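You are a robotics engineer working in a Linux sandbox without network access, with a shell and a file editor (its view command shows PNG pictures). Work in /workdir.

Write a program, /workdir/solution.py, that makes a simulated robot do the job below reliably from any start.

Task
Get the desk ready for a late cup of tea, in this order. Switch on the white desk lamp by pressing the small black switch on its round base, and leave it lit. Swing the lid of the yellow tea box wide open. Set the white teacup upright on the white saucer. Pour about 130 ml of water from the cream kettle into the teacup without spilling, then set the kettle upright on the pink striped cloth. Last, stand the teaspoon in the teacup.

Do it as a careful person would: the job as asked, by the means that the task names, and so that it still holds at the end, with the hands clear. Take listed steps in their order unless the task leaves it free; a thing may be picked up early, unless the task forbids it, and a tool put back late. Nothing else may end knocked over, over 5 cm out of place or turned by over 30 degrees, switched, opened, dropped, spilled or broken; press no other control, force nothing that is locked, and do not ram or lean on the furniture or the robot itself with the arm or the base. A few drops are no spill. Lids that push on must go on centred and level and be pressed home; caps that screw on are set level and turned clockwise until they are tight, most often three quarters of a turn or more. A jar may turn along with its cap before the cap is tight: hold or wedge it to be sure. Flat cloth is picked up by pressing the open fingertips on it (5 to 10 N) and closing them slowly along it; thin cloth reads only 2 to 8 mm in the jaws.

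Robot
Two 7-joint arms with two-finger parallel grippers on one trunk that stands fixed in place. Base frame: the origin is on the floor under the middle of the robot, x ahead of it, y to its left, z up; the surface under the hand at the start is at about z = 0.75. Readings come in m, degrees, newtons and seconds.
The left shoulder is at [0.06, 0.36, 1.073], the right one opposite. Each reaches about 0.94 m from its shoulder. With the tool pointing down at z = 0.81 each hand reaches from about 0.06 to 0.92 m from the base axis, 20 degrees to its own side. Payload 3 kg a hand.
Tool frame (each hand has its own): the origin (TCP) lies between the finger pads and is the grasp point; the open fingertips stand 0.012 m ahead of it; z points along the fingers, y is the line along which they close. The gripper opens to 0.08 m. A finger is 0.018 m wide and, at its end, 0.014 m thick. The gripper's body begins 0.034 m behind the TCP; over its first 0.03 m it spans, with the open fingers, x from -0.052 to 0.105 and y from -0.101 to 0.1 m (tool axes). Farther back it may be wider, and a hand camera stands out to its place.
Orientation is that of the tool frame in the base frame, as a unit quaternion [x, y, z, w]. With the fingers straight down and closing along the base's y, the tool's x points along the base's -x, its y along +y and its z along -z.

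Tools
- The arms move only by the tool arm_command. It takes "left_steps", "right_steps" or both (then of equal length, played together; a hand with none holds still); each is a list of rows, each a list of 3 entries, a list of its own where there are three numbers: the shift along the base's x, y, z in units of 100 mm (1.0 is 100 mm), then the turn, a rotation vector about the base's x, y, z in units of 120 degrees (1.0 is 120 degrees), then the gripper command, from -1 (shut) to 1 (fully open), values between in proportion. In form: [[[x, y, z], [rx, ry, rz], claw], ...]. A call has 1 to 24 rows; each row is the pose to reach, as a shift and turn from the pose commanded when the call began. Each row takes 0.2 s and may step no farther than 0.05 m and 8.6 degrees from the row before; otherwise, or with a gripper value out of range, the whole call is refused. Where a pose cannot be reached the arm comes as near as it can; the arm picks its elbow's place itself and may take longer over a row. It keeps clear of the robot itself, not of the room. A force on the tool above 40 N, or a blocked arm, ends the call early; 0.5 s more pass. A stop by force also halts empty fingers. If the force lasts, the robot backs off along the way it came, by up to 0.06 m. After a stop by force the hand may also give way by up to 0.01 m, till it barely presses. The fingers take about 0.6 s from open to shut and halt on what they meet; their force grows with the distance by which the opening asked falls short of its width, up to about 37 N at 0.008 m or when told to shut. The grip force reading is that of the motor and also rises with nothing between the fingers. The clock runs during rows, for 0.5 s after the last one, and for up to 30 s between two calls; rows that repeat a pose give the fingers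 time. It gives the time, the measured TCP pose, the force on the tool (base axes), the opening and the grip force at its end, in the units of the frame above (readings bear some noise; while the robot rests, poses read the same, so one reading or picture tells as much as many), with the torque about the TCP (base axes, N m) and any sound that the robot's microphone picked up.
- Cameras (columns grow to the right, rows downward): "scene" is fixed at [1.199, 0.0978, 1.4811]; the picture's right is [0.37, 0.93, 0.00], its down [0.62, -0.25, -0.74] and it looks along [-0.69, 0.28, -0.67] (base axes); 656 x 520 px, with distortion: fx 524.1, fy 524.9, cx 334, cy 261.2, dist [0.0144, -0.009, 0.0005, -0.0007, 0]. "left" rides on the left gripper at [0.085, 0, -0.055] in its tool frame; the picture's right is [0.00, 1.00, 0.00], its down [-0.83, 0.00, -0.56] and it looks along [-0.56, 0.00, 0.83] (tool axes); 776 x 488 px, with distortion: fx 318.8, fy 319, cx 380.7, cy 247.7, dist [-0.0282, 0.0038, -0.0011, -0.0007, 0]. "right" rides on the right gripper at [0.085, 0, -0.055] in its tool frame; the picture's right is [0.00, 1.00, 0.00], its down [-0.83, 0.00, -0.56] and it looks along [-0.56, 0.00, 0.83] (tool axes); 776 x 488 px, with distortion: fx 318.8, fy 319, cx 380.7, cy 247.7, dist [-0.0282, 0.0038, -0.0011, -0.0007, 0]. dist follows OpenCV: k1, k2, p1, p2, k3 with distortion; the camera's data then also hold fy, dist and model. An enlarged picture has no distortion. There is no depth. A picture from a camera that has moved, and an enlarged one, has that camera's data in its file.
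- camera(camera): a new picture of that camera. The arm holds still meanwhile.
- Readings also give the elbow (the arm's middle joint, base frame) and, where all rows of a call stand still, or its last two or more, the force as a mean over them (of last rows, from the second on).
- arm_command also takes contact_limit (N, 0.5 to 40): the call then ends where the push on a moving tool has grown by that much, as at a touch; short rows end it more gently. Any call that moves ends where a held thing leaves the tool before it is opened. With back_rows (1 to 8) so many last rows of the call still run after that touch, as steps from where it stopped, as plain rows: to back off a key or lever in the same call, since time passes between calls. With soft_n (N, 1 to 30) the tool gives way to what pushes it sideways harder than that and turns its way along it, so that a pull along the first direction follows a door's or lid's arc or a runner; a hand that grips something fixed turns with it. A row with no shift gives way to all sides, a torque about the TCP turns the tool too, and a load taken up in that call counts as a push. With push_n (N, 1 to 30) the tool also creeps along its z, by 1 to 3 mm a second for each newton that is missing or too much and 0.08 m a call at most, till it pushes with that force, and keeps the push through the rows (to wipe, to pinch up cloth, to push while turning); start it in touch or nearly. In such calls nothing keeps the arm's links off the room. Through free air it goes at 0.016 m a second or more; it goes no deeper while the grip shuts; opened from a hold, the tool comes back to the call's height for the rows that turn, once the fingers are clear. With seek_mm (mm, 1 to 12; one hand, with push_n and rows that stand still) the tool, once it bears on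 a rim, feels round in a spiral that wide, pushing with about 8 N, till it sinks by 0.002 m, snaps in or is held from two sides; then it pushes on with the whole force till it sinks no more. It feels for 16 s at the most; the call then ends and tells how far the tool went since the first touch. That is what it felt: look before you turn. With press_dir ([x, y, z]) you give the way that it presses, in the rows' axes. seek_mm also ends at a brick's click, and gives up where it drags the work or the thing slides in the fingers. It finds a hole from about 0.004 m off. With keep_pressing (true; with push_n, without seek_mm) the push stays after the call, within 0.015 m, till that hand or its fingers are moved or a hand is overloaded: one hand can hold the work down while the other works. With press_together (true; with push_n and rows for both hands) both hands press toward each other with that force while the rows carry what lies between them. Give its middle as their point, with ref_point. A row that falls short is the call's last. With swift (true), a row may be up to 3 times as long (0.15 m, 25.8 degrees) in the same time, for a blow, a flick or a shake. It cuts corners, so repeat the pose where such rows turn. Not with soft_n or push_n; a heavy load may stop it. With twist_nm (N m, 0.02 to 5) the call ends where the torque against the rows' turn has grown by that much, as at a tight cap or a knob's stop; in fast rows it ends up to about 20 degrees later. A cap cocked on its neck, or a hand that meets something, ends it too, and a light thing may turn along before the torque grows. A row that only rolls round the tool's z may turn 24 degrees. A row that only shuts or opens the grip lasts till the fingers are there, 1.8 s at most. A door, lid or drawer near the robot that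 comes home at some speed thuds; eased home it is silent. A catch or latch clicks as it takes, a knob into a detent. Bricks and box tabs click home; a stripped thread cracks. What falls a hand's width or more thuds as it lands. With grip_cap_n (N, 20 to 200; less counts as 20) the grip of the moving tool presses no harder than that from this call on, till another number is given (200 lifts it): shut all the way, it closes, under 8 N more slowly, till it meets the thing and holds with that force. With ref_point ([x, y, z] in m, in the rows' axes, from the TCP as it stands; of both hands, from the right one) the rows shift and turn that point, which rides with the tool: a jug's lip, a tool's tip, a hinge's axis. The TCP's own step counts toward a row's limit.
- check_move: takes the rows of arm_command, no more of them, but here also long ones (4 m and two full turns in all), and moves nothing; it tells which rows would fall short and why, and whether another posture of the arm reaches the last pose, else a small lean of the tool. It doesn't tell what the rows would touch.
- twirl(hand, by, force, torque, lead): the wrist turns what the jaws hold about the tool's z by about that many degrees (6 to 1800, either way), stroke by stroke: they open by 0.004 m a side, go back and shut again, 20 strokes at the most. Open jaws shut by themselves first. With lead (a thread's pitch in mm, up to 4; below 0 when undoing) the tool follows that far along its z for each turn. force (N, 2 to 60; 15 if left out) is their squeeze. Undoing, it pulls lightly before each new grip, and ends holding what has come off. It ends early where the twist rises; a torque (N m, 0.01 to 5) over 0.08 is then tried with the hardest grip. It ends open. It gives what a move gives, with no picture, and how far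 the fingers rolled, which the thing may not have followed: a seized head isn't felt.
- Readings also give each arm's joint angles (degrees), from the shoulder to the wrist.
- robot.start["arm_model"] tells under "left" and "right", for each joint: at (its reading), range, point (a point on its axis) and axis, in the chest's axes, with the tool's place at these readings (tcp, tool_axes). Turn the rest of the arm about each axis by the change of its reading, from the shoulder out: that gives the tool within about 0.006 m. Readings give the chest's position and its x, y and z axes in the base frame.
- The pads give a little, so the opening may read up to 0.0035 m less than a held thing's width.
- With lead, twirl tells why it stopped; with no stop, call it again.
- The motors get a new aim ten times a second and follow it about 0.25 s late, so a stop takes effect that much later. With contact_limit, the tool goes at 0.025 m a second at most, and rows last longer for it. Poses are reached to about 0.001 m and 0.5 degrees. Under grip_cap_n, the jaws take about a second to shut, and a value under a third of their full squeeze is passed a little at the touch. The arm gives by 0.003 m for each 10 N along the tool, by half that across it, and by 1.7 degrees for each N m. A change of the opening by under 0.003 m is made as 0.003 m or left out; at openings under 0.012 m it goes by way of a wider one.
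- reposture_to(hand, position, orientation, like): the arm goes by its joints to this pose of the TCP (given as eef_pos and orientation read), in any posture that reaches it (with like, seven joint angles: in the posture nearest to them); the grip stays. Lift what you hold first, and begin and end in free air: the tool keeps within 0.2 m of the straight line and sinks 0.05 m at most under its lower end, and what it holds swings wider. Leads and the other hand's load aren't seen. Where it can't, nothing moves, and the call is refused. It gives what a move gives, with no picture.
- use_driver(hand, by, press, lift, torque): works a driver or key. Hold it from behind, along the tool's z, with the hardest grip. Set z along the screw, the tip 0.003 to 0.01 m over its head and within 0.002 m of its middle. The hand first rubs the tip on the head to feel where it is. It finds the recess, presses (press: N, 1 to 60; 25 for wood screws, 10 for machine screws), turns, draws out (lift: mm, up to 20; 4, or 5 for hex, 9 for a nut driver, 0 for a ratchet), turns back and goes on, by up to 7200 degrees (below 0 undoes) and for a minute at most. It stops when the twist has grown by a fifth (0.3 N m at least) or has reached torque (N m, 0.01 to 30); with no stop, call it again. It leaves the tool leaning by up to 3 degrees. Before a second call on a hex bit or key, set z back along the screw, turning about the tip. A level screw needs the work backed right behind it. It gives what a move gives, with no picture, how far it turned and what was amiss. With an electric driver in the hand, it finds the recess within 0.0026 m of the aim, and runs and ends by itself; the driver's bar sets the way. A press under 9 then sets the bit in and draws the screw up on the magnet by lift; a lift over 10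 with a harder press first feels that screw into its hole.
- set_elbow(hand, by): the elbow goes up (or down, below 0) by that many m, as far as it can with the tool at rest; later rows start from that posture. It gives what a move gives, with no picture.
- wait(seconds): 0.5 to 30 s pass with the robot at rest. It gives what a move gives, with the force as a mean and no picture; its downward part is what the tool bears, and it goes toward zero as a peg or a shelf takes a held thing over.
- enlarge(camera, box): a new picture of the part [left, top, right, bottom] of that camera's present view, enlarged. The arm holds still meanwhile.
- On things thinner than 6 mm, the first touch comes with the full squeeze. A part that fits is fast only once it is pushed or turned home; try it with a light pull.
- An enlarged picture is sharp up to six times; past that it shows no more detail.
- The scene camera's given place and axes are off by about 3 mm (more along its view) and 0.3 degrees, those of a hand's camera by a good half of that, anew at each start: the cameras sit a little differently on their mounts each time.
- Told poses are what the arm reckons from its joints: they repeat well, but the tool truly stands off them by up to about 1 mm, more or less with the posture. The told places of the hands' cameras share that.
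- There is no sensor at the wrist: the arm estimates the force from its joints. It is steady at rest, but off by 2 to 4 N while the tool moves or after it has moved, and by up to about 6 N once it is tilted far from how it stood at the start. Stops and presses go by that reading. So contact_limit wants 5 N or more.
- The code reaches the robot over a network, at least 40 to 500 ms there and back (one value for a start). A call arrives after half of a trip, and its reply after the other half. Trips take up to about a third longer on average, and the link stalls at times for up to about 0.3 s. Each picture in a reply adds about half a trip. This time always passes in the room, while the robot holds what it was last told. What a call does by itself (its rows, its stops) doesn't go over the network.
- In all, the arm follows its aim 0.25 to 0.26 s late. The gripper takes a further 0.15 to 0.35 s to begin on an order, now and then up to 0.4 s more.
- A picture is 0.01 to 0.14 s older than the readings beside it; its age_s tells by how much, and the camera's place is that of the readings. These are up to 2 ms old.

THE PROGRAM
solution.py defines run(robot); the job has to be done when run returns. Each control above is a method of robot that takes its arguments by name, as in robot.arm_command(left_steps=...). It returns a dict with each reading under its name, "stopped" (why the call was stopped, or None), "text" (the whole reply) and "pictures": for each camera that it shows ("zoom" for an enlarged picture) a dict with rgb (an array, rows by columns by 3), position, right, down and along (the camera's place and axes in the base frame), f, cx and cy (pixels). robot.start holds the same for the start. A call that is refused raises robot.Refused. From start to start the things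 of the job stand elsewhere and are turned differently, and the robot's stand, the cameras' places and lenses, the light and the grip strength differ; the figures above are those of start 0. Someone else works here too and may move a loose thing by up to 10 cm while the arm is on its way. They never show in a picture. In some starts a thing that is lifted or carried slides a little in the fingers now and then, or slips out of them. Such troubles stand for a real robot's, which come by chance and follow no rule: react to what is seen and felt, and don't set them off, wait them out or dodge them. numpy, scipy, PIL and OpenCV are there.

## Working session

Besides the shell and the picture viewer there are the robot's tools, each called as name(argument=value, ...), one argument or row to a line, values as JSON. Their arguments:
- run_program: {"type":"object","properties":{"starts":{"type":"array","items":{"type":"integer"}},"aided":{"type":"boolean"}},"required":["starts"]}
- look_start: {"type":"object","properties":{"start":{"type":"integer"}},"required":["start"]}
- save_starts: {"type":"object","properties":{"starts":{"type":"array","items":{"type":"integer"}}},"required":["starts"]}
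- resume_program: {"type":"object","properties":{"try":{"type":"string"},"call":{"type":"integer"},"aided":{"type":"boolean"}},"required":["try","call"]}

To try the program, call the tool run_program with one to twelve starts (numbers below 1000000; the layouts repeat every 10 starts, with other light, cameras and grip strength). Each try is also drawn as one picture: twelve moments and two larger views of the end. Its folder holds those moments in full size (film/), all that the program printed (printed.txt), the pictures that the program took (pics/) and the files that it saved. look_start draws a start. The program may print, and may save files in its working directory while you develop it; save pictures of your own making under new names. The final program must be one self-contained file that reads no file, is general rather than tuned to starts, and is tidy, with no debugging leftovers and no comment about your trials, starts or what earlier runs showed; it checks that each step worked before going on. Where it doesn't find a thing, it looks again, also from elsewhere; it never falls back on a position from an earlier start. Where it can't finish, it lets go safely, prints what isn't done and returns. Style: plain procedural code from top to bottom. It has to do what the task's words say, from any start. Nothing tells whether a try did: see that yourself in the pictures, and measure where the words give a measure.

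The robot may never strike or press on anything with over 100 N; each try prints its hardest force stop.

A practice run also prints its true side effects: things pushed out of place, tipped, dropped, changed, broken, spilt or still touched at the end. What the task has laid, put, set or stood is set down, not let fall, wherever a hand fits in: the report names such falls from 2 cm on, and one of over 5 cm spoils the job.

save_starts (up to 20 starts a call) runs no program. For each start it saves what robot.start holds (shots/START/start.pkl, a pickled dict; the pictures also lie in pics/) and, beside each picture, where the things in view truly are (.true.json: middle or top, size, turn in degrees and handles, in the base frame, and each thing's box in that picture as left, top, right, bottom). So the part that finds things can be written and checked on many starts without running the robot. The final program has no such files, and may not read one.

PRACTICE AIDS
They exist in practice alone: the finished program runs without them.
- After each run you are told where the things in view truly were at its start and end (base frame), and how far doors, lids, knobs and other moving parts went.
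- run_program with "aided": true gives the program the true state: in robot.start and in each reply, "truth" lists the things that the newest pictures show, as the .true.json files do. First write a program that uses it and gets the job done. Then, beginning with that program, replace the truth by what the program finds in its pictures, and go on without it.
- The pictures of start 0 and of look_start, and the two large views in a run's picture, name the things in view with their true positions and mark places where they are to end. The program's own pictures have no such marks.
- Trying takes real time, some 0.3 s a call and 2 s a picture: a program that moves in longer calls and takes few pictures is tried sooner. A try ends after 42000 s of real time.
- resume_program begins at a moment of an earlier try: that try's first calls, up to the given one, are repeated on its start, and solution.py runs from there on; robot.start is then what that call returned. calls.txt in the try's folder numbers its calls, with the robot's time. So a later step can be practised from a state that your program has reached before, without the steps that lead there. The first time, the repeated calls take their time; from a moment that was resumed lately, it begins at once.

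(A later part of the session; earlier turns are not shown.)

View /workdir/view/scenes_a.png

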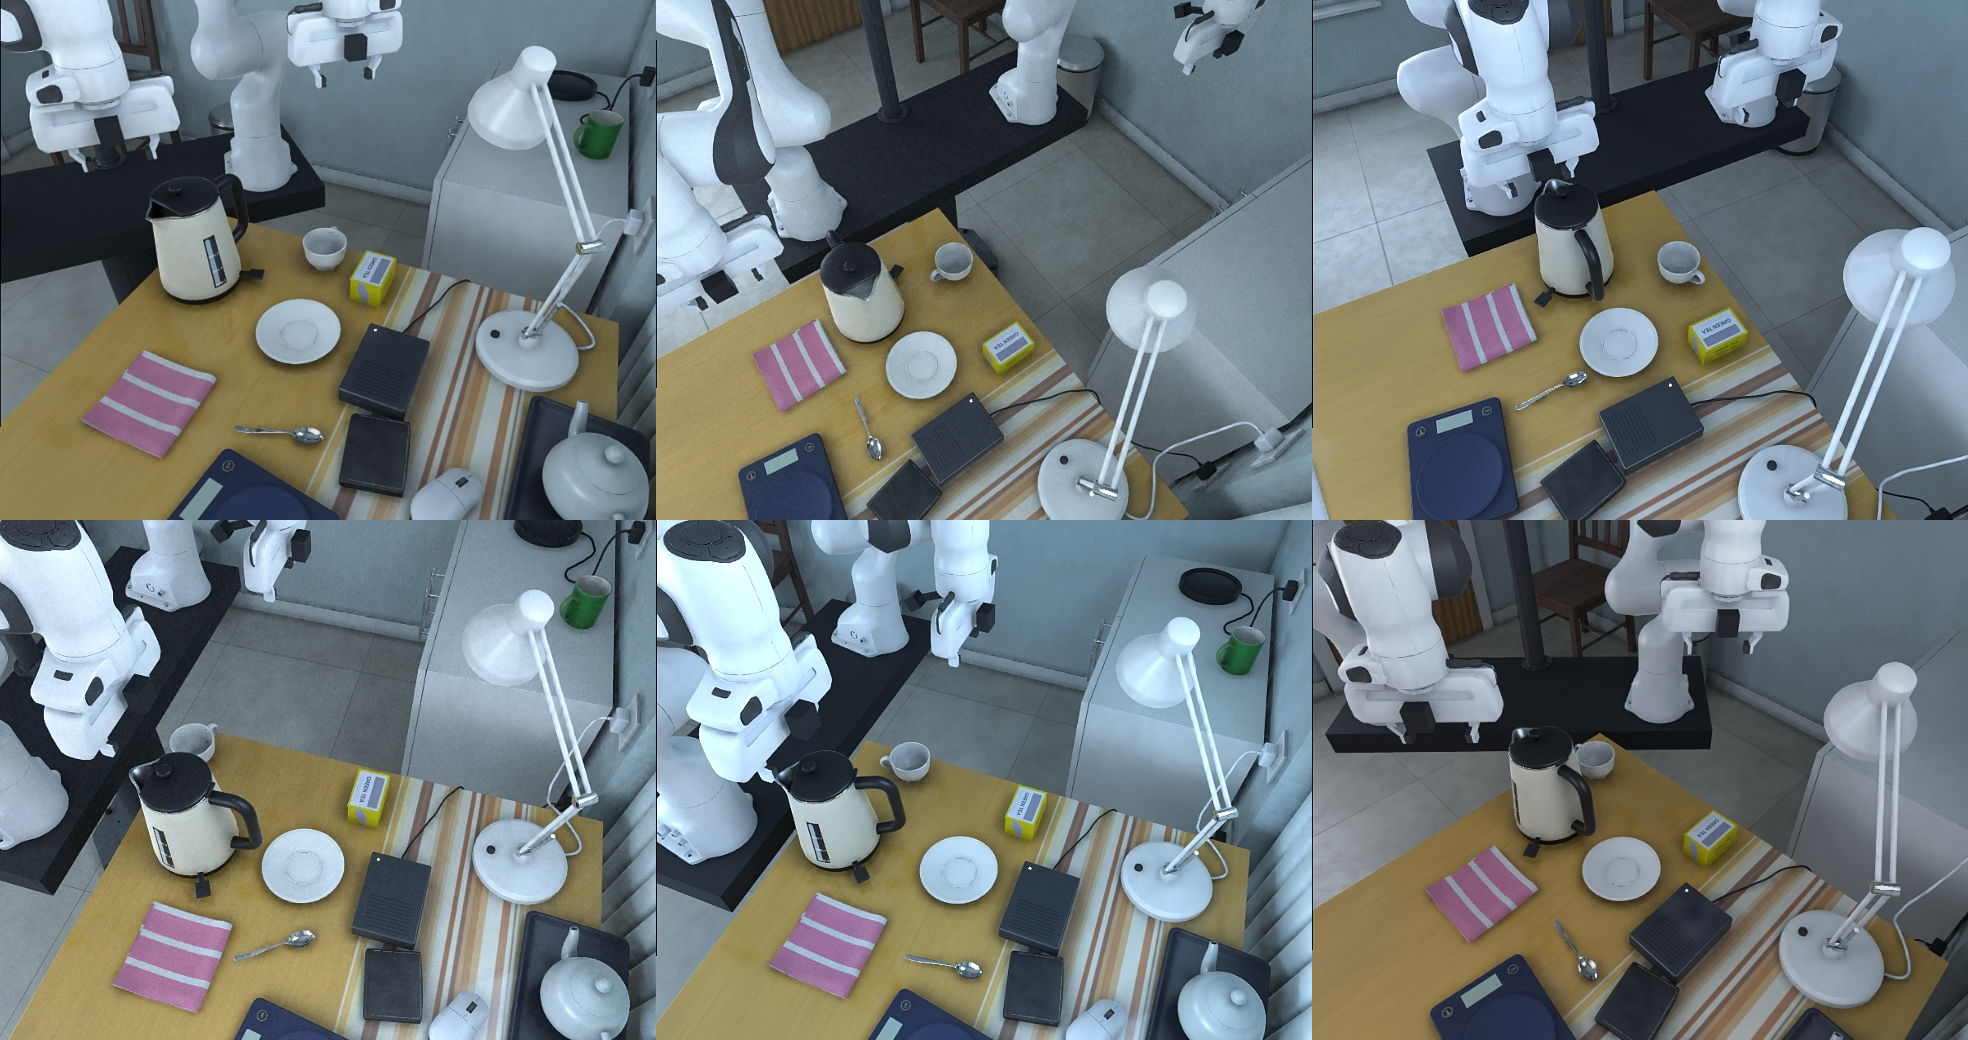

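View /workdir/view/scenes_b.png

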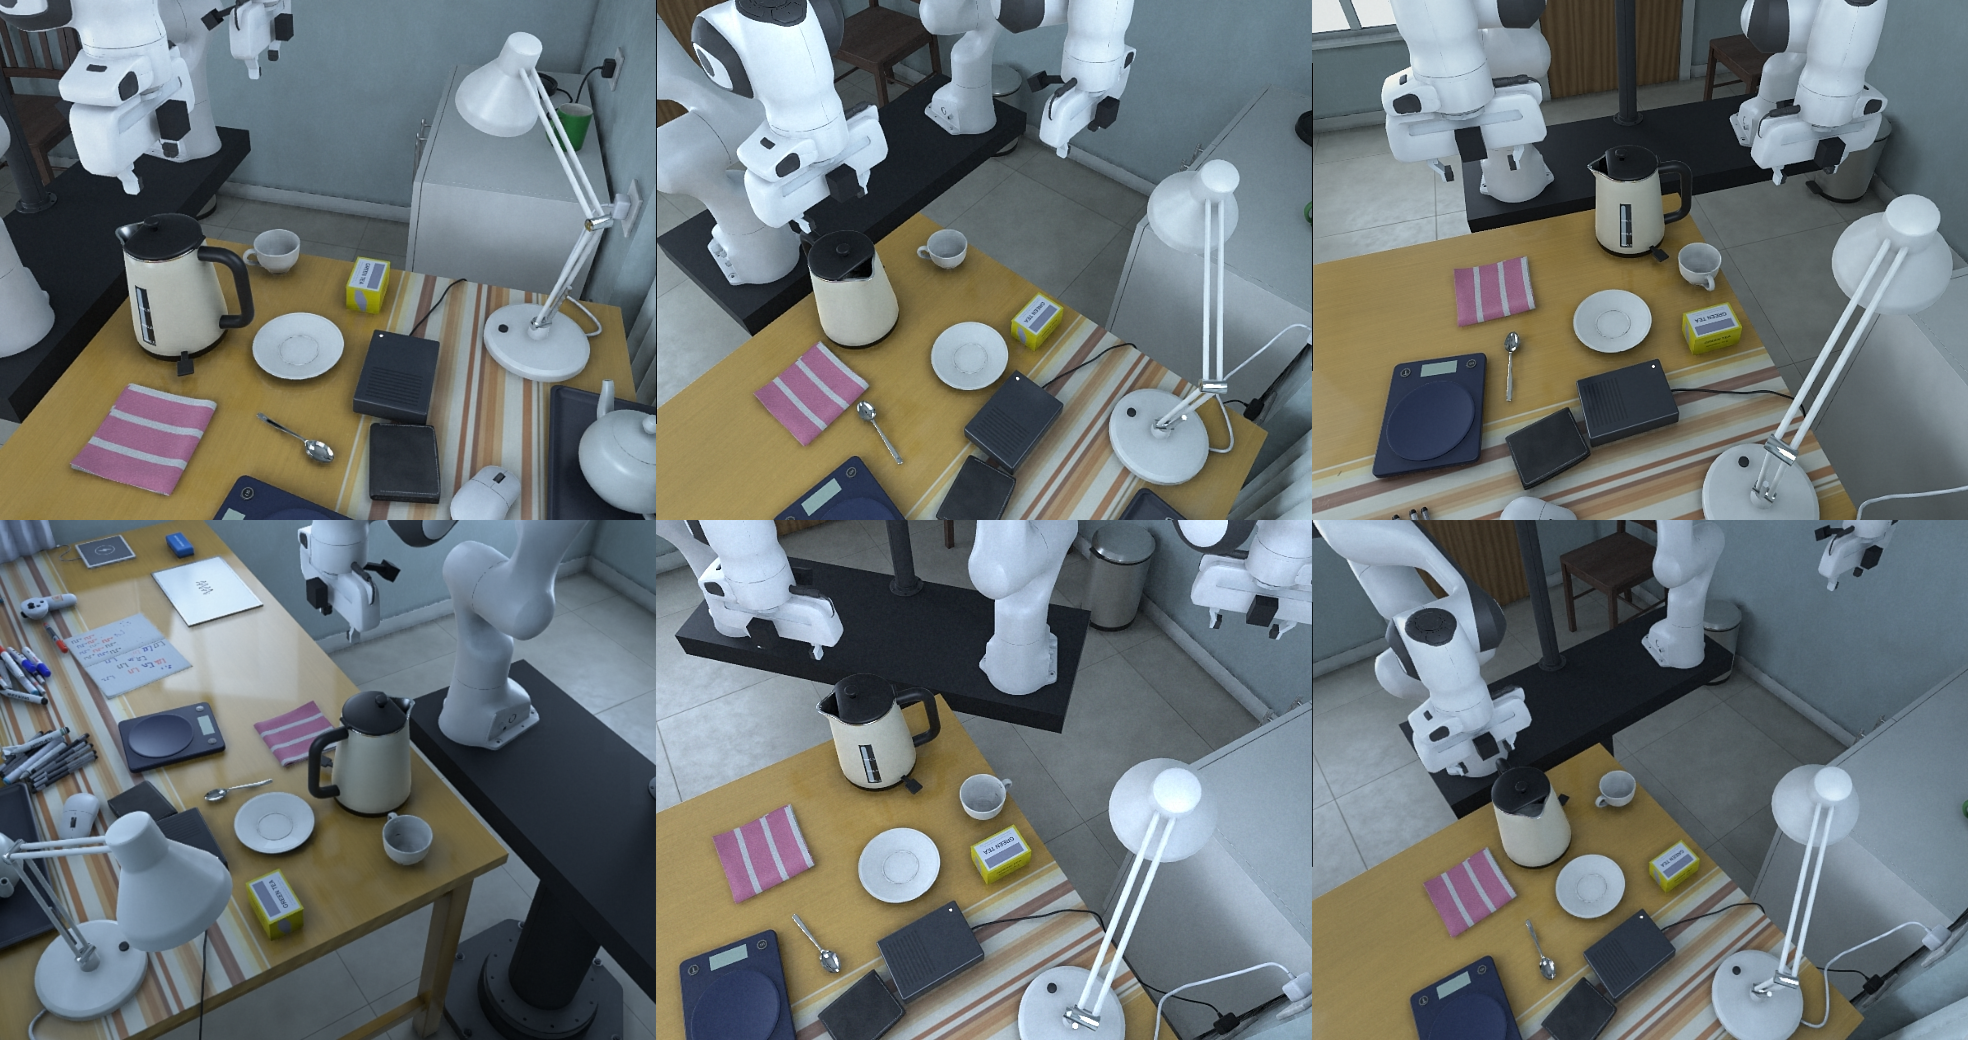

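```bash
cd /workdir; cat > dev/tab.py <<'E'
import json,pickle,numpy as np,sys
for i in map(int,sys.argv[1:]):
    T={}
    for c in ('scene','left','right'):
        for t in json.load(open(f'shots/{i}/pics/000_{c}.true.json'))['things']: T.setdefault(t['name'],t)
    s=pickle.load(open(f'shots/{i}/start.pkl','rb'))
    print('==',i,'L',s['left_eef_pos'],s['left_orientation'],'R',s['right_eef_pos'],s['right_orientation'],'cam',s['pictures']['scene']['position'],s['pictures']['scene']['f'],s['pictures']['left']['f'],s['pictures']['left']['rgb'].shape, s['chest position'])
    for n in sorted(T):
        t=T[n]
        print('  ',n,{k:v for k,v in t.items() if k in('centre','size','yaw','handles','axis','pivot')})
E
python3 dev/tab.py 0 1 2 3 4 5 6 7 8 9 10 11
```

```text
== 0 L [0.3544, 0.4626, 1.101] [0.0, 1.0, 0.0, 0.0] R [0.4063, 0.0571, 1.054] [0.0, 1.0, 0.0, -0.001] cam [1.199  0.0978 1.4811] 524.1 318.8 (488, 776, 3) [-0.0, -0.0002, 1.073]
   desk lamp switch {'centre': [0.749, 0.585, 0.772], 'handles': [[0.749, 0.585, 0.775]], 'axis': [0.0, 0.0, -1.0]}
   dish cloth {'centre': [0.643, 0.007, 0.753]}
   kettle {'centre': [0.373, 0.168, 0.848], 'size': [0.219, 0.156, 0.196], 'yaw': 121.0, 'handles': [[0.325, 0.248, 0.863]]}
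   kettle lid {'centre': [0.387, 0.143, 0.949], 'handles': [[0.396, 0.13, 0.972]], 'axis': [-0.86, -0.52, 0.0], 'pivot': [0.358, 0.193, 0.949]}
   kettle switch {'centre': [0.444, 0.238, 0.772], 'handles': [[0.446, 0.243, 0.776]], 'axis': [-0.87, 0.49, 0.0], 'pivot': [0.425, 0.204, 0.772]}
   saucer {'centre': [0.608, 0.269, 0.76], 'size': [0.15, 0.148, 0.02], 'yaw': -45.0}
   tea box {'centre': [0.544, 0.445, 0.774], 'size': [0.092, 0.06, 0.049], 'yaw': -45.0}
   tea box lid {'centre': [0.544, 0.445, 0.8], 'handles': [[0.523, 0.424, 0.8]], 'axis': [-0.71, 0.71, 0.0], 'pivot': [0.566, 0.467, 0.8]}
   teacup {'centre': [0.436, 0.391, 0.781], 'size': [0.112, 0.086, 0.062], 'yaw': 140.0, 'handles': [[0.396, 0.425, 0.79]]}
   teaspoon {'centre': [0.779, 0.176, 0.757], 'size': [0.14, 0.029, 0.014], 'yaw': 59.0, 'handles': [[0.769, 0.159, 0.757]]}
== 1 L [0.4613, 0.4841, 1.0997] [-0.001, 1.0, 0.0, 0.0] R [0.4181, -0.5518, 1.1021] [-0.001, 1.0, 0.0, 0.0] cam [ 0.9628 -0.4403  1.7916] 501.1 318.8 (488, 776, 3) [-0.0002, -0.0002, 1.0731]
   desk lamp switch {'centre': [0.893, -0.217, 0.772], 'handles': [[0.893, -0.217, 0.775]], 'axis': [0.0, 0.0, -1.0]}
   desk scale {'centre': [0.655, -0.67, 0.759], 'size': [0.156, 0.196, 0.019], 'yaw': -98.0}
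   dish cloth {'centre': [0.41, -0.55, 0.753]}
   kettle {'centre': [0.359, -0.367, 0.848], 'size': [0.219, 0.156, 0.196], 'yaw': 177.0, 'handles': [[0.265, -0.362, 0.863]]}
   kettle lid {'centre': [0.386, -0.369, 0.949], 'handles': [[0.403, -0.37, 0.972]], 'axis': [-0.06, -1.0, 0.0], 'pivot': [0.329, -0.366, 0.949]}
   kettle switch {'centre': [0.34, -0.27, 0.772], 'handles': [[0.338, -0.265, 0.776]], 'axis': [-0.89, -0.45, 0.0], 'pivot': [0.357, -0.305, 0.772]}
   saucer {'centre': [0.57, -0.34, 0.76], 'size': [0.15, 0.148, 0.02], 'yaw': -90.0}
   scale power key {'centre': [0.588, -0.604, 0.766], 'handles': [[0.588, -0.604, 0.768]], 'axis': [0.0, 0.0, -1.0]}
   scale tare key {'centre': [0.572, -0.715, 0.766], 'handles': [[0.572, -0.715, 0.768]], 'axis': [0.0, 0.0, -1.0]}
   tea box lid {'centre': [0.649, -0.17, 0.8], 'handles': [[0.619, -0.17, 0.8]], 'axis': [0.0, 1.0, 0.0], 'pivot': [0.68, -0.17, 0.8]}
   teacup {'centre': [0.412, -0.163, 0.781], 'size': [0.112, 0.086, 0.062], 'yaw': -86.0, 'handles': [[0.415, -0.215, 0.79]]}
   teaspoon {'centre': [0.616, -0.496, 0.757], 'size': [0.14, 0.029, 0.014], 'yaw': -9.0, 'handles': [[0.597, -0.493, 0.757]]}
== 2 L [0.4841, 0.034, 1.1354] [0.0, 1.0, 0.0, 0.0] R [0.4155, -0.3401, 1.08] [0.002, 1.0, 0.002, 0.0] cam [ 1.0388 -0.4675  1.6597] 520.9 318.8 (488, 776, 3) [0.0, -0.0001, 1.073]
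   desk lamp switch {'centre': [0.893, -0.166, 0.772], 'handles': [[0.893, -0.166, 0.775]], 'axis': [0.0, 0.0, -1.0]}
   dish cloth {'centre': [0.41, -0.5, 0.753]}
   kettle {'centre': [0.391, -0.29, 0.848], 'size': [0.219, 0.156, 0.196], 'yaw': 0.0, 'handles': [[0.485, -0.29, 0.863]]}
   kettle lid {'centre': [0.363, -0.289, 0.949], 'handles': [[0.347, -0.29, 0.972]], 'axis': [0.0, 1.0, 0.0], 'pivot': [0.422, -0.29, 0.949]}
   kettle switch {'centre': [0.415, -0.387, 0.772], 'handles': [[0.418, -0.391, 0.776]], 'axis': [0.87, 0.5, 0.0], 'pivot': [0.396, -0.353, 0.772]}
   saucer {'centre': [0.57, -0.29, 0.76], 'size': [0.15, 0.148, 0.02], 'yaw': -90.0}
   scale power key {'centre': [0.588, -0.554, 0.766], 'handles': [[0.588, -0.554, 0.768]], 'axis': [0.0, 0.0, -1.0]}
   tea box {'centre': [0.65, -0.12, 0.774], 'size': [0.092, 0.06, 0.049], 'yaw': -90.0}
   tea box lid {'centre': [0.649, -0.12, 0.8], 'handles': [[0.619, -0.12, 0.8]], 'axis': [0.0, 1.0, 0.0], 'pivot': [0.68, -0.12, 0.8]}
   teacup {'centre': [0.485, -0.103, 0.781], 'size': [0.112, 0.086, 0.062], 'yaw': 21.0, 'handles': [[0.534, -0.084, 0.79]]}
   teaspoon {'centre': [0.6, -0.44, 0.757], 'size': [0.14, 0.029, 0.014], 'yaw': 90.0, 'handles': [[0.6, -0.459, 0.757]]}
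== 3 L [0.485, -0.0026, 1.1162] [0.0, 1.0, 0.0, 0.0] R [0.3879, -0.3624, 1.115] [0.0, 1.0, 0.0, 0.0] cam [ 0.8016 -0.7845  1.7127] 575.7 318.8 (488, 776, 3) [-0.0, -0.0001, 1.073]
   desk lamp switch {'centre': [0.943, -0.217, 0.772], 'handles': [[0.943, -0.217, 0.775]], 'axis': [0.0, 0.0, -1.0]}
   dish cloth {'centre': [0.46, -0.55, 0.753]}
   kettle {'centre': [0.441, -0.34, 0.848], 'size': [0.219, 0.156, 0.196], 'yaw': 0.0, 'handles': [[0.535, -0.34, 0.863]]}
   kettle lid {'centre': [0.413, -0.34, 0.949], 'handles': [[0.397, -0.34, 0.972]], 'axis': [0.0, 1.0, 0.0], 'pivot': [0.471, -0.34, 0.949]}
   kettle switch {'centre': [0.465, -0.437, 0.772], 'handles': [[0.468, -0.441, 0.776]], 'axis': [0.87, 0.5, 0.0], 'pivot': [0.446, -0.403, 0.772]}
   saucer {'centre': [0.62, -0.34, 0.76], 'size': [0.15, 0.148, 0.02], 'yaw': -90.0}
   tea box {'centre': [0.7, -0.17, 0.774], 'size': [0.092, 0.06, 0.049], 'yaw': -90.0}
   tea box lid {'centre': [0.699, -0.17, 0.8], 'handles': [[0.669, -0.17, 0.8]], 'axis': [0.0, 1.0, 0.0], 'pivot': [0.73, -0.17, 0.8]}
   teacup {'centre': [0.333, -0.147, 0.781], 'size': [0.112, 0.086, 0.062], 'yaw': 69.0, 'handles': [[0.352, -0.098, 0.79]]}
   teaspoon {'centre': [0.618, -0.494, 0.757], 'size': [0.14, 0.029, 0.014], 'yaw': 32.0, 'handles': [[0.602, -0.504, 0.757]]}
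== 4 L [0.4843, -0.0256, 1.086] [0.0, 1.0, 0.0, 0.0] R [0.3866, -0.4012, 1.1446] [0.001, 1.0, 0.0, 0.001] cam [ 0.8116 -0.7765  1.6595] 534.7 318.8 (488, 776, 3) [0.0002, -0.0001, 1.0729]
   desk lamp switch {'centre': [0.893, -0.167, 0.772], 'handles': [[0.893, -0.167, 0.775]], 'axis': [0.0, 0.0, -1.0]}
   dish cloth {'centre': [0.41, -0.5, 0.753]}
   kettle {'centre': [0.345, -0.289, 0.848], 'size': [0.219, 0.156, 0.196], 'yaw': 21.0, 'handles': [[0.433, -0.255, 0.863]]}
   kettle lid {'centre': [0.319, -0.298, 0.949], 'handles': [[0.304, -0.305, 0.972]], 'axis': [-0.36, 0.93, 0.0], 'pivot': [0.373, -0.278, 0.949]}
   kettle switch {'centre': [0.402, -0.37, 0.772], 'handles': [[0.406, -0.374, 0.776]], 'axis': [0.63, 0.78, 0.0], 'pivot': [0.372, -0.346, 0.772]}
   saucer {'centre': [0.57, -0.29, 0.76], 'size': [0.15, 0.148, 0.02], 'yaw': -90.0}
   tea box {'centre': [0.65, -0.12, 0.774], 'size': [0.092, 0.06, 0.049], 'yaw': -90.0}
   tea box lid {'centre': [0.649, -0.12, 0.8], 'handles': [[0.619, -0.12, 0.8]], 'axis': [0.0, 1.0, 0.0], 'pivot': [0.68, -0.12, 0.8]}
   teacup {'centre': [0.362, -0.096, 0.781], 'size': [0.112, 0.086, 0.062], 'yaw': -161.0, 'handles': [[0.312, -0.113, 0.79]]}
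   teaspoon {'centre': [0.615, -0.468, 0.757], 'size': [0.14, 0.029, 0.014], 'yaw': 6.0, 'handles': [[0.596, -0.47, 0.757]]}
== 5 L [0.4211, 0.4448, 1.1335] [-0.002, 1.0, 0.0, -0.001] R [0.6011, 0.0106, 1.0954] [-0.001, 1.0, 0.0, 0.0] cam [1.2088 0.3083 1.5927] 521.3 318.8 (488, 776, 3) [-0.0, 0.0001, 1.073]
   desk lamp switch {'centre': [0.749, 0.585, 0.772], 'handles': [[0.749, 0.585, 0.775]], 'axis': [0.0, 0.0, -1.0]}
   dish cloth {'centre': [0.643, 0.007, 0.753]}
   kettle {'centre': [0.482, 0.143, 0.848], 'size': [0.219, 0.156, 0.196], 'yaw': 45.0, 'handles': [[0.548, 0.209, 0.863]]}
   kettle lid {'centre': [0.462, 0.123, 0.949], 'handles': [[0.45, 0.111, 0.972]], 'axis': [-0.71, 0.71, 0.0], 'pivot': [0.503, 0.164, 0.949]}
   kettle switch {'centre': [0.567, 0.091, 0.772], 'handles': [[0.572, 0.09, 0.776]], 'axis': [0.26, 0.97, 0.0], 'pivot': [0.529, 0.102, 0.772]}
   saucer {'centre': [0.608, 0.269, 0.76], 'size': [0.15, 0.148, 0.02], 'yaw': -45.0}
   scale power key {'centre': [0.808, 0.095, 0.766], 'handles': [[0.808, 0.095, 0.768]], 'axis': [0.0, 0.0, -1.0]}
   scale tare key {'centre': [0.875, 0.006, 0.766], 'handles': [[0.875, 0.006, 0.768]], 'axis': [0.0, 0.0, -1.0]}
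   tea box {'centre': [0.544, 0.446, 0.774], 'size': [0.092, 0.06, 0.049], 'yaw': -45.0}
   tea box lid {'centre': [0.544, 0.445, 0.8], 'handles': [[0.522, 0.424, 0.8]], 'axis': [-0.71, 0.71, 0.0], 'pivot': [0.565, 0.467, 0.8]}
   teacup {'centre': [0.319, 0.197, 0.781], 'size': [0.112, 0.086, 0.062], 'yaw': -134.0, 'handles': [[0.283, 0.159, 0.79]]}
   teaspoon {'centre': [0.768, 0.191, 0.757], 'size': [0.14, 0.029, 0.014], 'yaw': 35.0, 'handles': [[0.752, 0.18, 0.757]]}
== 6 L [0.4067, 0.0554, 1.103] [0.0, 1.0, 0.0, 0.0] R [0.4131, -0.3506, 1.1111] [0.0, 1.0, 0.0, 0.0] cam [ 0.801  -0.9062  1.4587] 570.6 318.8 (488, 776, 3) [-0.0001, -0.0001, 1.073]
   desk lamp switch {'centre': [0.893, -0.166, 0.772], 'handles': [[0.893, -0.166, 0.775]], 'axis': [0.0, 0.0, -1.0]}
   dish cloth {'centre': [0.41, -0.5, 0.753]}
   kettle {'centre': [0.391, -0.29, 0.848], 'size': [0.219, 0.156, 0.196], 'yaw': 0.0, 'handles': [[0.485, -0.29, 0.863]]}
   kettle lid {'centre': [0.363, -0.289, 0.949], 'handles': [[0.347, -0.29, 0.972]], 'axis': [0.0, 1.0, 0.0], 'pivot': [0.422, -0.29, 0.949]}
   kettle switch {'centre': [0.415, -0.387, 0.772], 'handles': [[0.418, -0.391, 0.776]], 'axis': [0.87, 0.5, 0.0], 'pivot': [0.396, -0.353, 0.772]}
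   saucer {'centre': [0.57, -0.29, 0.76], 'size': [0.15, 0.148, 0.02], 'yaw': -90.0}
   scale power key {'centre': [0.588, -0.554, 0.766], 'handles': [[0.588, -0.554, 0.768]], 'axis': [0.0, 0.0, -1.0]}
   tea box {'centre': [0.65, -0.12, 0.774], 'size': [0.092, 0.06, 0.049], 'yaw': -90.0}
   tea box lid {'centre': [0.649, -0.12, 0.8], 'handles': [[0.619, -0.12, 0.8]], 'axis': [0.0, 1.0, 0.0], 'pivot': [0.68, -0.12, 0.8]}
   teacup {'centre': [0.452, -0.094, 0.781], 'size': [0.112, 0.086, 0.062], 'yaw': -145.0, 'handles': [[0.409, -0.124, 0.79]]}
   teaspoon {'centre': [0.615, -0.45, 0.757], 'size': [0.14, 0.029, 0.014], 'yaw': -21.0, 'handles': [[0.597, -0.443, 0.757]]}
== 7 L [0.5994, 0.0268, 1.1208] [0.0, 1.0, 0.0, 0.0] R [0.4339, -0.3618, 1.14] [0.0, 1.0, 0.0, 0.0] cam [ 0.9538 -0.6439  1.6561] 521.9 318.8 (488, 776, 3) [-0.0001, -0.0001, 1.0731]
   desk lamp {'centre': [0.89, -0.081, 0.978], 'size': [0.17, 0.374, 0.456], 'yaw': -145.0}
   desk lamp switch {'centre': [0.893, -0.167, 0.772], 'handles': [[0.893, -0.167, 0.775]], 'axis': [0.0, 0.0, -1.0]}
   dish cloth {'centre': [0.41, -0.5, 0.753]}
   kettle {'centre': [0.322, -0.332, 0.848], 'size': [0.219, 0.156, 0.196], 'yaw': 179.0, 'handles': [[0.229, -0.33, 0.863]]}
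   kettle lid {'centre': [0.35, -0.333, 0.949], 'handles': [[0.367, -0.332, 0.972]], 'axis': [-0.02, -1.0, 0.0], 'pivot': [0.292, -0.331, 0.949]}
   saucer {'centre': [0.593, -0.262, 0.76], 'size': [0.15, 0.148, 0.02], 'yaw': -180.0}
   scale power key {'centre': [0.588, -0.554, 0.766], 'handles': [[0.588, -0.554, 0.768]], 'axis': [0.0, 0.0, -1.0]}
   tea box {'centre': [0.65, -0.12, 0.774], 'size': [0.092, 0.06, 0.049], 'yaw': -90.0}
   tea box lid {'centre': [0.649, -0.12, 0.8], 'handles': [[0.619, -0.12, 0.8]], 'axis': [0.0, 1.0, 0.0], 'pivot': [0.68, -0.12, 0.8]}
   teacup {'centre': [0.382, -0.112, 0.781], 'size': [0.112, 0.086, 0.062], 'yaw': -133.0, 'handles': [[0.346, -0.15, 0.79]]}
   teaspoon {'centre': [0.568, -0.475, 0.757], 'size': [0.14, 0.029, 0.014], 'yaw': 168.0, 'handles': [[0.587, -0.479, 0.757]]}
== 8 L [0.5732, 0.1036, 1.0434] [0.001, 1.0, -0.001, 0.003] R [0.5008, -0.4017, 1.1103] [0.0, 1.0, 0.0, 0.0] cam [ 1.1385 -0.3506  1.541 ] 498.3 318.8 (488, 776, 3) [0.0001, -0.0001, 1.073]
   desk lamp {'centre': [0.89, -0.031, 0.978], 'size': [0.17, 0.374, 0.456], 'yaw': -145.0}
   desk lamp switch {'centre': [0.893, -0.116, 0.772], 'handles': [[0.893, -0.116, 0.775]], 'axis': [0.0, 0.0, -1.0]}
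   desk scale {'centre': [0.656, -0.57, 0.759], 'size': [0.156, 0.196, 0.019], 'yaw': -98.0}
   dish cloth {'centre': [0.41, -0.45, 0.753]}
   game console {'centre': [0.74, -0.26, 0.767], 'size': [0.15, 0.11, 0.034], 'yaw': -90.0}
   kettle {'centre': [0.338, -0.106, 0.848], 'size': [0.219, 0.156, 0.196], 'yaw': 80.0, 'handles': [[0.354, -0.014, 0.863]]}
   kettle lid {'centre': [0.333, -0.134, 0.949], 'handles': [[0.331, -0.15, 0.972]], 'axis': [-0.99, 0.17, 0.0], 'pivot': [0.344, -0.076, 0.949]}
   kettle switch {'centre': [0.438, -0.099, 0.772], 'handles': [[0.442, -0.097, 0.776]], 'axis': [-0.34, 0.94, 0.0], 'pivot': [0.401, -0.112, 0.772]}
   saucer {'centre': [0.57, -0.24, 0.76], 'size': [0.15, 0.148, 0.02], 'yaw': -90.0}
   scale power key {'centre': [0.588, -0.504, 0.766], 'handles': [[0.588, -0.504, 0.768]], 'axis': [0.0, 0.0, -1.0]}
   scale tare key {'centre': [0.573, -0.615, 0.766], 'handles': [[0.573, -0.615, 0.768]], 'axis': [0.0, 0.0, -1.0]}
   tea box {'centre': [0.65, -0.07, 0.774], 'size': [0.092, 0.06, 0.049], 'yaw': -90.0}
   tea box lid {'centre': [0.649, -0.07, 0.8], 'handles': [[0.619, -0.07, 0.8]], 'axis': [0.0, 1.0, 0.0], 'pivot': [0.68, -0.07, 0.8]}
   teacup {'centre': [0.516, -0.038, 0.781], 'size': [0.112, 0.086, 0.062], 'yaw': 2.0, 'handles': [[0.568, -0.036, 0.79]]}
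   teaspoon {'centre': [0.604, -0.439, 0.757], 'size': [0.14, 0.029, 0.014], 'yaw': 170.0, 'handles': [[0.623, -0.442, 0.757]]}
   wallet {'centre': [0.775, -0.4, 0.759], 'size': [0.11, 0.092, 0.018], 'yaw': -78.0}
== 9 L [0.4512, 0.5133, 1.0448] [-0.001, 1.0, 0.0, 0.001] R [0.3902, -0.3684, 1.1042] [-0.001, 1.0, 0.0, 0.001] cam [0.8861 0.5114 1.7545] 694.8 318.8 (488, 776, 3) [0.0002, 0.0001, 1.073]
   desk lamp switch {'centre': [0.893, -0.166, 0.772], 'handles': [[0.893, -0.166, 0.775]], 'axis': [0.0, 0.0, -1.0]}
   dish cloth {'centre': [0.41, -0.5, 0.753]}
   kettle {'centre': [0.391, -0.29, 0.848], 'size': [0.219, 0.156, 0.196], 'yaw': 0.0, 'handles': [[0.485, -0.29, 0.863]]}
   kettle lid {'centre': [0.363, -0.289, 0.949], 'handles': [[0.347, -0.29, 0.972]], 'axis': [0.0, 1.0, 0.0], 'pivot': [0.422, -0.29, 0.949]}
   kettle switch {'centre': [0.415, -0.387, 0.772], 'handles': [[0.418, -0.391, 0.776]], 'axis': [0.87, 0.5, 0.0], 'pivot': [0.396, -0.353, 0.772]}
   saucer {'centre': [0.57, -0.29, 0.76], 'size': [0.15, 0.148, 0.02], 'yaw': -90.0}
   scale power key {'centre': [0.588, -0.554, 0.766], 'handles': [[0.588, -0.554, 0.768]], 'axis': [0.0, 0.0, -1.0]}
   tea box lid {'centre': [0.649, -0.12, 0.8], 'handles': [[0.619, -0.12, 0.8]], 'axis': [0.0, 1.0, 0.0], 'pivot': [0.68, -0.12, 0.8]}
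   teacup {'centre': [0.39, -0.129, 0.781], 'size': [0.112, 0.086, 0.062], 'yaw': -96.0, 'handles': [[0.384, -0.181, 0.79]]}
   teaspoon {'centre': [0.59, -0.411, 0.757], 'size': [0.14, 0.029, 0.014], 'yaw': -5.0, 'handles': [[0.571, -0.409, 0.757]]}
== 10 L [0.1922, 0.759, 1.0919] [0.0, 1.0, 0.0, 0.0] R [0.4076, 0.048, 1.0696] [-0.001, 1.0, 0.0, 0.0] cam [0.9744 0.5471 1.723 ] 557.0 318.8 (488, 776, 3) [-0.0001, -0.0001, 1.0731]
   desk lamp switch {'centre': [0.749, 0.585, 0.772], 'handles': [[0.749, 0.585, 0.775]], 'axis': [0.0, 0.0, -1.0]}
   dish cloth {'centre': [0.643, 0.007, 0.753]}
   kettle {'centre': [0.373, 0.168, 0.848], 'size': [0.219, 0.156, 0.196], 'yaw': 121.0, 'handles': [[0.325, 0.248, 0.863]]}
   kettle lid {'centre': [0.387, 0.144, 0.949], 'handles': [[0.396, 0.13, 0.972]], 'axis': [-0.86, -0.52, 0.0], 'pivot': [0.358, 0.194, 0.949]}
   kettle switch {'centre': [0.444, 0.238, 0.772], 'handles': [[0.446, 0.243, 0.776]], 'axis': [-0.87, 0.48, 0.0], 'pivot': [0.425, 0.204, 0.772]}
   saucer {'centre': [0.608, 0.269, 0.76], 'size': [0.15, 0.148, 0.02], 'yaw': -45.0}
   tea box lid {'centre': [0.544, 0.445, 0.8], 'handles': [[0.522, 0.424, 0.8]], 'axis': [-0.71, 0.71, 0.0], 'pivot': [0.565, 0.467, 0.8]}
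   teacup {'centre': [0.436, 0.391, 0.781], 'size': [0.112, 0.086, 0.062], 'yaw': 140.0, 'handles': [[0.396, 0.425, 0.79]]}
   teaspoon {'centre': [0.778, 0.176, 0.757], 'size': [0.14, 0.029, 0.014], 'yaw': 59.0, 'handles': [[0.769, 0.16, 0.757]]}
== 11 L [0.4612, 0.4833, 1.1404] [0.0, 1.0, -0.001, 0.0] R [0.3593, -0.4031, 1.0492] [0.0, 1.0, 0.0, 0.0] cam [ 1.0065 -0.5215  1.7234] 475.7 318.8 (488, 776, 3) [0.0001, 0.0, 1.073]
   desk lamp switch {'centre': [0.893, -0.216, 0.772], 'handles': [[0.893, -0.216, 0.775]], 'axis': [0.0, 0.0, -1.0]}
   dish cloth {'centre': [0.41, -0.55, 0.753]}
   kettle {'centre': [0.359, -0.367, 0.848], 'size': [0.219, 0.156, 0.196], 'yaw': 177.0, 'handles': [[0.265, -0.362, 0.863]]}
   kettle lid {'centre': [0.387, -0.369, 0.949], 'handles': [[0.403, -0.37, 0.972]], 'axis': [-0.06, -1.0, 0.0], 'pivot': [0.329, -0.366, 0.949]}
   kettle switch {'centre': [0.34, -0.27, 0.772], 'handles': [[0.338, -0.265, 0.776]], 'axis': [-0.89, -0.45, 0.0], 'pivot': [0.358, -0.304, 0.772]}
   saucer {'centre': [0.57, -0.34, 0.76], 'size': [0.15, 0.148, 0.02], 'yaw': -90.0}
   scale power key {'centre': [0.588, -0.604, 0.766], 'handles': [[0.588, -0.604, 0.768]], 'axis': [0.0, 0.0, -1.0]}
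   tea box lid {'centre': [0.649, -0.17, 0.8], 'handles': [[0.619, -0.17, 0.8]], 'axis': [0.0, 1.0, 0.0], 'pivot': [0.68, -0.17, 0.8]}
   teacup {'centre': [0.412, -0.163, 0.781], 'size': [0.112, 0.086, 0.062], 'yaw': -86.0, 'handles': [[0.415, -0.215, 0.79]]}
   teaspoon {'centre': [0.616, -0.496, 0.757], 'size': [0.14, 0.029, 0.014], 'yaw': -8.0, 'handles': [[0.597, -0.493, 0.757]]}
```

```bash
cd /workdir; cat > dev/lib0.py <<'E'
import numpy as np, cv2, time, math
from scipy.spatial.transform import Rotation as Rot, Slerp
S={}
def unit(v):
    v=np.asarray(v,float); return v/np.linalg.norm(v)
def pose(h):
    r=S['r']; return np.array(r[h+'_eef_pos'],float), Rot.from_quat(r[h+'_orientation']).as_matrix()
def frame(z,y):
    z=unit(z); y=np.asarray(y,float); y=unit(y-z*(y@z)); return np.column_stack([np.cross(y,z),y,z])
def keep(r):
    S['r']=r
    for t in r.get('truth',[]) or []: S['T'][t['name']]=t
    return r
def init(robot):
    S['robot']=robot; S['T']={}; S['g']={'left':1.0,'right':1.0}; keep(robot.start)
def go(h,p,R=None,g=None,step=0.045,dang=8.0,hold=0,**kw):
    p0,R0=pose(h)
    if R is None: R=R0
    if g is not None: S['g'][h]=g
    d=np.asarray(p)-p0; rv=Rot.from_matrix(R@R0.T).as_rotvec()
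    n=max(1,int(np.ceil(max(np.linalg.norm(d)/step,np.degrees(np.linalg.norm(rv))/dang))))
    if n+hold>24:
        k=20/n
        go(h,p0+d*k,Rot.from_rotvec(rv*k).as_matrix()@R0,step=step,dang=dang,**kw)
        return go(h,p,R,step=step,dang=dang,hold=hold,**kw)
    rows=[[list(d*(i+1)/n*10),list(np.degrees(rv)*(i+1)/n/120),S['g'][h]] for i in range(n)]
    rows+=[rows[-1]]*hold
    r=keep(S['robot'].arm_command(**{h+'_steps':rows},**kw))
    q,Q=pose(h)
    print('go',h,np.round(p,3),'err mm',np.round((q-p)*1000,1),'deg %.1f'%np.degrees(Rot.from_matrix(Q@R.T).magnitude()),'F',r[h+'_force'],'w',r[h+'_width'],'stop',r['stopped'],'t',r['clock'])
    return r
def project(pic,P):
    d=np.asarray(P,float)-pic['position']
    x=d@pic['right']/(d@pic['along']); y=d@pic['down']/(d@pic['along'])
    if pic.get('dist') is not None:
        k1,k2,p1,p2,k3=pic['dist']; r2=x*x+y*y; s=1+k1*r2+k2*r2*r2+k3*r2**3
        x,y=x*s+2*p1*x*y+p2*(r2+2*x*x), y*s+p1*(r2+2*y*y)+2*p2*x*y
    return np.stack([pic['cx']+pic['f']*x,pic['cy']+pic.get('fy',pic['f'])*y],-1)
def zoom(cam,pic,P,rad):
    c=project(pic,P); s=pic['f']*rad/((np.asarray(P)-pic['position'])@pic['along'])
    H,W=pic['rgb'].shape[:2]
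    box=[int(max(0,c[0]-s)),int(max(0,c[1]-s)),int(min(W,c[0]+s)),int(min(H,c[1]+s))]
    r=keep(S['robot'].enlarge(camera=cam,box=box)); return r['pictures']['zoom']
def cam_pose(eye,target,xdir):
    # tool pose so that the hand camera sits at eye, looks at target, with picture-down towards xdir
    al=unit(np.asarray(target)-eye); dn=np.asarray(xdir,float); dn=unit(dn-al*(dn@al)); rt=np.cross(dn,al)
    Cw=np.column_stack([rt,dn,al]); a=unit([-0.5625,0,0.8268]); Ct=np.column_stack([[0,1,0],np.cross(a,[0,1,0]),a])
    R=Cw@Ct.T
    return np.asarray(eye)-R@np.array([0.085,0,-0.055]),R
E
cat > dev/e1.py <<'E'
def run(robot):
    init(robot); T=S['T']
    sc=robot.start['pictures']['scene']
    t0=time.time()
    for n,rad in (('kettle',0.14),('teacup',0.07),('tea box',0.07),('saucer',0.09),('teaspoon',0.09),('desk lamp switch',0.12)):
        z=zoom('scene',sc,T[n]['centre'],rad)
        print(n,{k:(v if k!='rgb' else v.shape) for k,v in z.items()},time.time()-t0,S['r']['clock'])
    print(S['r']['text'])
    b=np.array(T['tea box lid']['centre']); f=unit(np.array(T['tea box lid']['handles'][0])-T['tea box lid']['pivot'])
    p,R=cam_pose(b+f*0.16+[0,0,0.22],b,-f)
    r=go('left',p,R)
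    print(r['text']); print(r['pictures'].keys(),time.time()-t0)
    r=keep(robot.camera(camera='left')); print(r['text'])
    z=zoom('left',r['pictures']['left'],b,0.06)
    print({k:(v if k!='rgb' else v.shape) for k,v in z.items()})
    z=zoom('left',r['pictures']['left'],T['tea box lid']['handles'][0],0.03)
    r=robot.check_move(left_steps=[[[5,0,0],[0,0,0],1]]); print(r)
    r=robot.wait(seconds=1); print(r)
    print([a for a in dir(robot) if not a.startswith('__')])
E
cat dev/lib0.py dev/e1.py > solution.py
```

```text
(no output)
```

run_program(
  starts=[0],
  aided=true,
)

```text
start 0: the program crashed; ended at 0 s after 1 calls; force stops 0; side effects: none; picture: runs/002_start0/film.png
truly, at the start (base frame, m): desk lamp switch middle [0.749, 0.585, 0.772], slid to -0.0 (shut 0.0, open 0.002); tea box lid middle [0.544, 0.445, 0.8], turned to -0.0 degrees (shut 0.0, open 115.0); teacup middle [0.436, 0.391, 0.781], turned 140.0 degrees; saucer middle [0.608, 0.269, 0.76], turned -45.0 degrees; kettle middle [0.373, 0.168, 0.848], turned 121.0 degrees; dish cloth middle [0.643, 0.007, 0.753], its own corners [[0.535, 0.008, 0.751], [0.539, 0.002, 0.753], [0.542, 0.006, 0.754], [0.543, 0.011, 0.756]], 27% lying open; teaspoon middle [0.779, 0.176, 0.757], turned 59.0 degrees; kettle lid middle [0.387, 0.143, 0.949], turned to -0.0 degrees (shut 0.0, open 82.0); kettle switch middle [0.444, 0.238, 0.772], turned to -0.0 degrees (shut 0.0, open 14.0); tea box middle [0.544, 0.445, 0.774], turned -45.0 degrees
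truly, at the end (base frame, m): desk lamp switch middle [0.749, 0.585, 0.772], slid to -0.0 (shut 0.0, open 0.002); tea box lid middle [0.544, 0.445, 0.8], turned to -0.0 degrees (shut 0.0, open 115.0); teacup middle [0.436, 0.391, 0.781], turned 140.0 degrees; saucer middle [0.608, 0.269, 0.76], turned -45.0 degrees; kettle middle [0.373, 0.168, 0.848], turned 121.0 degrees; dish cloth middle [0.643, 0.007, 0.753], its own corners [[0.535, 0.008, 0.751], [0.539, 0.002, 0.753], [0.542, 0.006, 0.754], [0.543, 0.011, 0.756]], 27% lying open; teaspoon middle [0.779, 0.176, 0.757], turned 59.0 degrees; kettle lid middle [0.387, 0.143, 0.949], turned to -0.0 degrees (shut 0.0, open 82.0); kettle switch middle [0.444, 0.238, 0.772], turned to -0.0 degrees (shut 0.0, open 14.0); tea box middle [0.544, 0.445, 0.774], turned -45.0 degrees
truly, parts that move: desk lamp switch slides from 0 (shut) to 2 (open) mm: -0 at the start, -0 to -0 on the way, -0 at the end; tea box lid turns from 0 (shut) to 115 (open) degrees: -0 at the start, -0 to -0 on the way, -0 at the end; kettle lid turns from 0 (shut) to 82 (open) degrees: -0 at the start, -0 to -0 on the way, -0 at the end; kettle switch turns from 0 (shut) to 14 (open) degrees: -0 at the start, -0 to -0 on the way, -0 at the end
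Traceback (most recent call last):
  File "solution.py", line 56, in run
    print(n,{k:(v if k!='rgb' else v.shape) for k,v in z.items()},time.time()-t0,S['r']['clock'])
                                                                                 ~~~~~~^^^^^^^^^
KeyError: 'clock'
```

```bash
cd /workdir; python3 - <<'E'
s=open('dev/lib0.py').read()
s=s.replace("    S['r']=r\n","    if 'left_eef_pos' in r: S['r']=r\n")
open('dev/lib0.py','w').write(s)
E
cat dev/lib0.py dev/e1.py > solution.py
```

```text
(no output)
```

run_program(
  starts=[0],
  aided=true,
)

```text
start 0: the program ran to its end; ended at 5 s after 12 calls; force stops 0; side effects: none; picture: runs/003_start0/film.png
truly, at the start (base frame, m): desk lamp switch middle [0.749, 0.585, 0.772], slid to -0.0 (shut 0.0, open 0.002); tea box lid middle [0.544, 0.445, 0.8], turned to -0.0 degrees (shut 0.0, open 115.0); teacup middle [0.436, 0.391, 0.781], turned 140.0 degrees; saucer middle [0.608, 0.269, 0.76], turned -45.0 degrees; kettle middle [0.373, 0.168, 0.848], turned 121.0 degrees; dish cloth middle [0.643, 0.007, 0.753], its own corners [[0.535, 0.008, 0.751], [0.539, 0.002, 0.753], [0.542, 0.006, 0.754], [0.543, 0.011, 0.756]], 27% lying open; teaspoon middle [0.779, 0.176, 0.757], turned 59.0 degrees; kettle lid middle [0.387, 0.143, 0.949], turned to -0.0 degrees (shut 0.0, open 82.0); kettle switch middle [0.444, 0.238, 0.772], turned to -0.0 degrees (shut 0.0, open 14.0); tea box middle [0.544, 0.445, 0.774], turned -45.0 degrees
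truly, at the end (base frame, m): desk lamp switch middle [0.749, 0.585, 0.772], slid to -0.0 (shut 0.0, open 0.002); tea box lid middle [0.544, 0.445, 0.8], turned to -0.0 degrees (shut 0.0, open 115.0); teacup middle [0.436, 0.391, 0.781], turned 140.0 degrees; saucer middle [0.608, 0.269, 0.76], turned -45.0 degrees; kettle middle [0.373, 0.168, 0.848], turned 121.0 degrees; dish cloth middle [0.643, 0.007, 0.753], its own corners [[0.535, 0.008, 0.751], [0.539, 0.002, 0.753], [0.542, 0.006, 0.754], [0.543, 0.011, 0.756]], 27% lying open; teaspoon middle [0.779, 0.176, 0.757], turned 59.0 degrees; kettle lid middle [0.387, 0.143, 0.949], turned to -0.0 degrees (shut 0.0, open 82.0); tea box middle [0.544, 0.445, 0.774], turned -45.0 degrees; kettle switch middle [0.444, 0.238, 0.772], turned to -0.0 degrees (shut 0.0, open 14.0); game console middle [0.742, 0.375, 0.767], turned -45.0 degrees; desk lamp middle [0.687, 0.643, 0.978], turned -100.0 degrees; wallet middle [0.866, 0.301, 0.759], turned -33.0 degrees
truly, parts that move: desk lamp switch slides from 0 (shut) to 2 (open) mm: -0 at the start, -0 to -0 on the way, -0 at the end; tea box lid turns from 0 (shut) to 115 (open) degrees: -0 at the start, -0 to -0 on the way, -0 at the end; kettle lid turns from 0 (shut) to 82 (open) degrees: -0 at the start, -0 to -0 on the way, -0 at the end; kettle switch turns from 0 (shut) to 14 (open) degrees: -0 at the start, -0 to -0 on the way, -0 at the end
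position': [-0.0, -0.0002, 1.073], 'chest axes': [[1.0, 0.0, 0.0], [0.0, 1.0, 0.0], [0.0, 0.0, 1.0]], 'truth': [{'name': 'desk lamp switch', 'centre': [0.749, 0.585, 0.772], 'handles': [[0.749, 0.585, 0.775]], 'moves': 'slides', 'axis': [0.0, 0.0, -1.0], 'now': -0.0, 'shut_open': [0.0, 0.002]}, {'name': 'tea box lid', 'centre': [0.544, 0.445, 0.8], 'handles': [[0.523, 0.424, 0.8]], 'moves': 'turns', 'axis': [-0.71, 0.71, 0.0], 'pivot': [0.566, 0.467, 0.8], 'now': -0.0, 'shut_open': [0.0, 115.0]}, {'name': 'teacup', 'centre': [0.436, 0.391, 0.781], 'size': [0.112, 0.086, 0.062], 'yaw': 140.0, 'tilt': 0, 'foot_top_z': [0.75, 0.812], 'handles': [[0.396, 0.425, 0.79]]}, {'name': 'saucer', 'centre': [0.608, 0.269, 0.76], 'size': [0.15, 0.148, 0.02], 'yaw': -45.0, 'tilt': 0, 'foot_top_z': [0.75, 0.77]}, {'name': 'kettle', 'centre': [0.373, 0.168, 0.848], 'size': [0.219, 0.156, 0.196], 'yaw': 121.0, 'tilt': 0, 'foot_top_z': [0.75, 0.946], 'handles': [[0.325, 0.248, 0.863]]}, {'name': 'dish cloth', 'centre': [0.643, 0.007, 0.753], 'corners': [[0.751, 0.007, 0.752], [0.645, 0.111, 0.751], [0.535, 0.008, 0.751], [0.644, -0.097, 0.751]], 'top_z': 0.765, 'own_corners': [[0.535, 0.008, 0.751], [0.539, 0.002, 0.753], [0.542, 0.006, 0.754], [0.543, 0.011, 0.756]], 'lies_open': 0.27}, {'name': 'teaspoon', 'centre': [0.779, 0.176, 0.757], 'size': [0.14, 0.029, 0.014], 'yaw': 59.0, 'tilt': 0, 'foot_top_z': [0.75, 0.764], 'handles': [[0.769, 0.159, 0.757]]}, {'name': 'kettle lid', 'centre': [0.387, 0.143, 0.949], 'handles': [[0.396, 0.13, 0.972]], 'moves': 'turns', 'axis': [-0.86, -0.52, 0.0], 'pivot': [0.358, 0.193, 0.949], 'now': -0.0, 'shut_open': [0.0, 82.0]}, {'name': 'tea box', 'centre': [0.544, 0.445, 0.774], 'size': [0.092, 0.06, 0.049], 'yaw': -45.0, 'tilt': 0, 'foot_top_z': [0.75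, 0.799]}, {'name': 'kettle switch', 'centre': [0.444, 0.238, 0.772], 'handles': [[0.446, 0.243, 0.776]], 'moves': 'turns', 'axis': [-0.87, 0.49, 0.0], 'pivot': [0.425, 0.204, 0.772], 'now': -0.0, 'shut_open': [0.0, 14.0]}, {'name': 'game console', 'centre': [0.742, 0.375, 0.767], 'size': [0.15, 0.11, 0.034], 'yaw': -45.0, 'tilt': 0, 'foot_top_z': [0.75, 0.784]}, {'name': 'desk lamp', 'centre': [0.687, 0.643, 0.978], 'size': [0.17, 0.374, 0.456], 'yaw': -100.0, 'tilt': 0, 'foot_top_z': [0.75, 1.206]}, {'name': 'wallet', 'centre': [0.866, 0.301, 0.759], 'size': [0.11, 0.092, 0.018], 'yaw': -33.0, 'tilt': 0, 'foot_top_z': [0.75, 0.768]}], 'pictures': {}}
['Refused', '_answer', '_n', 'start']
```

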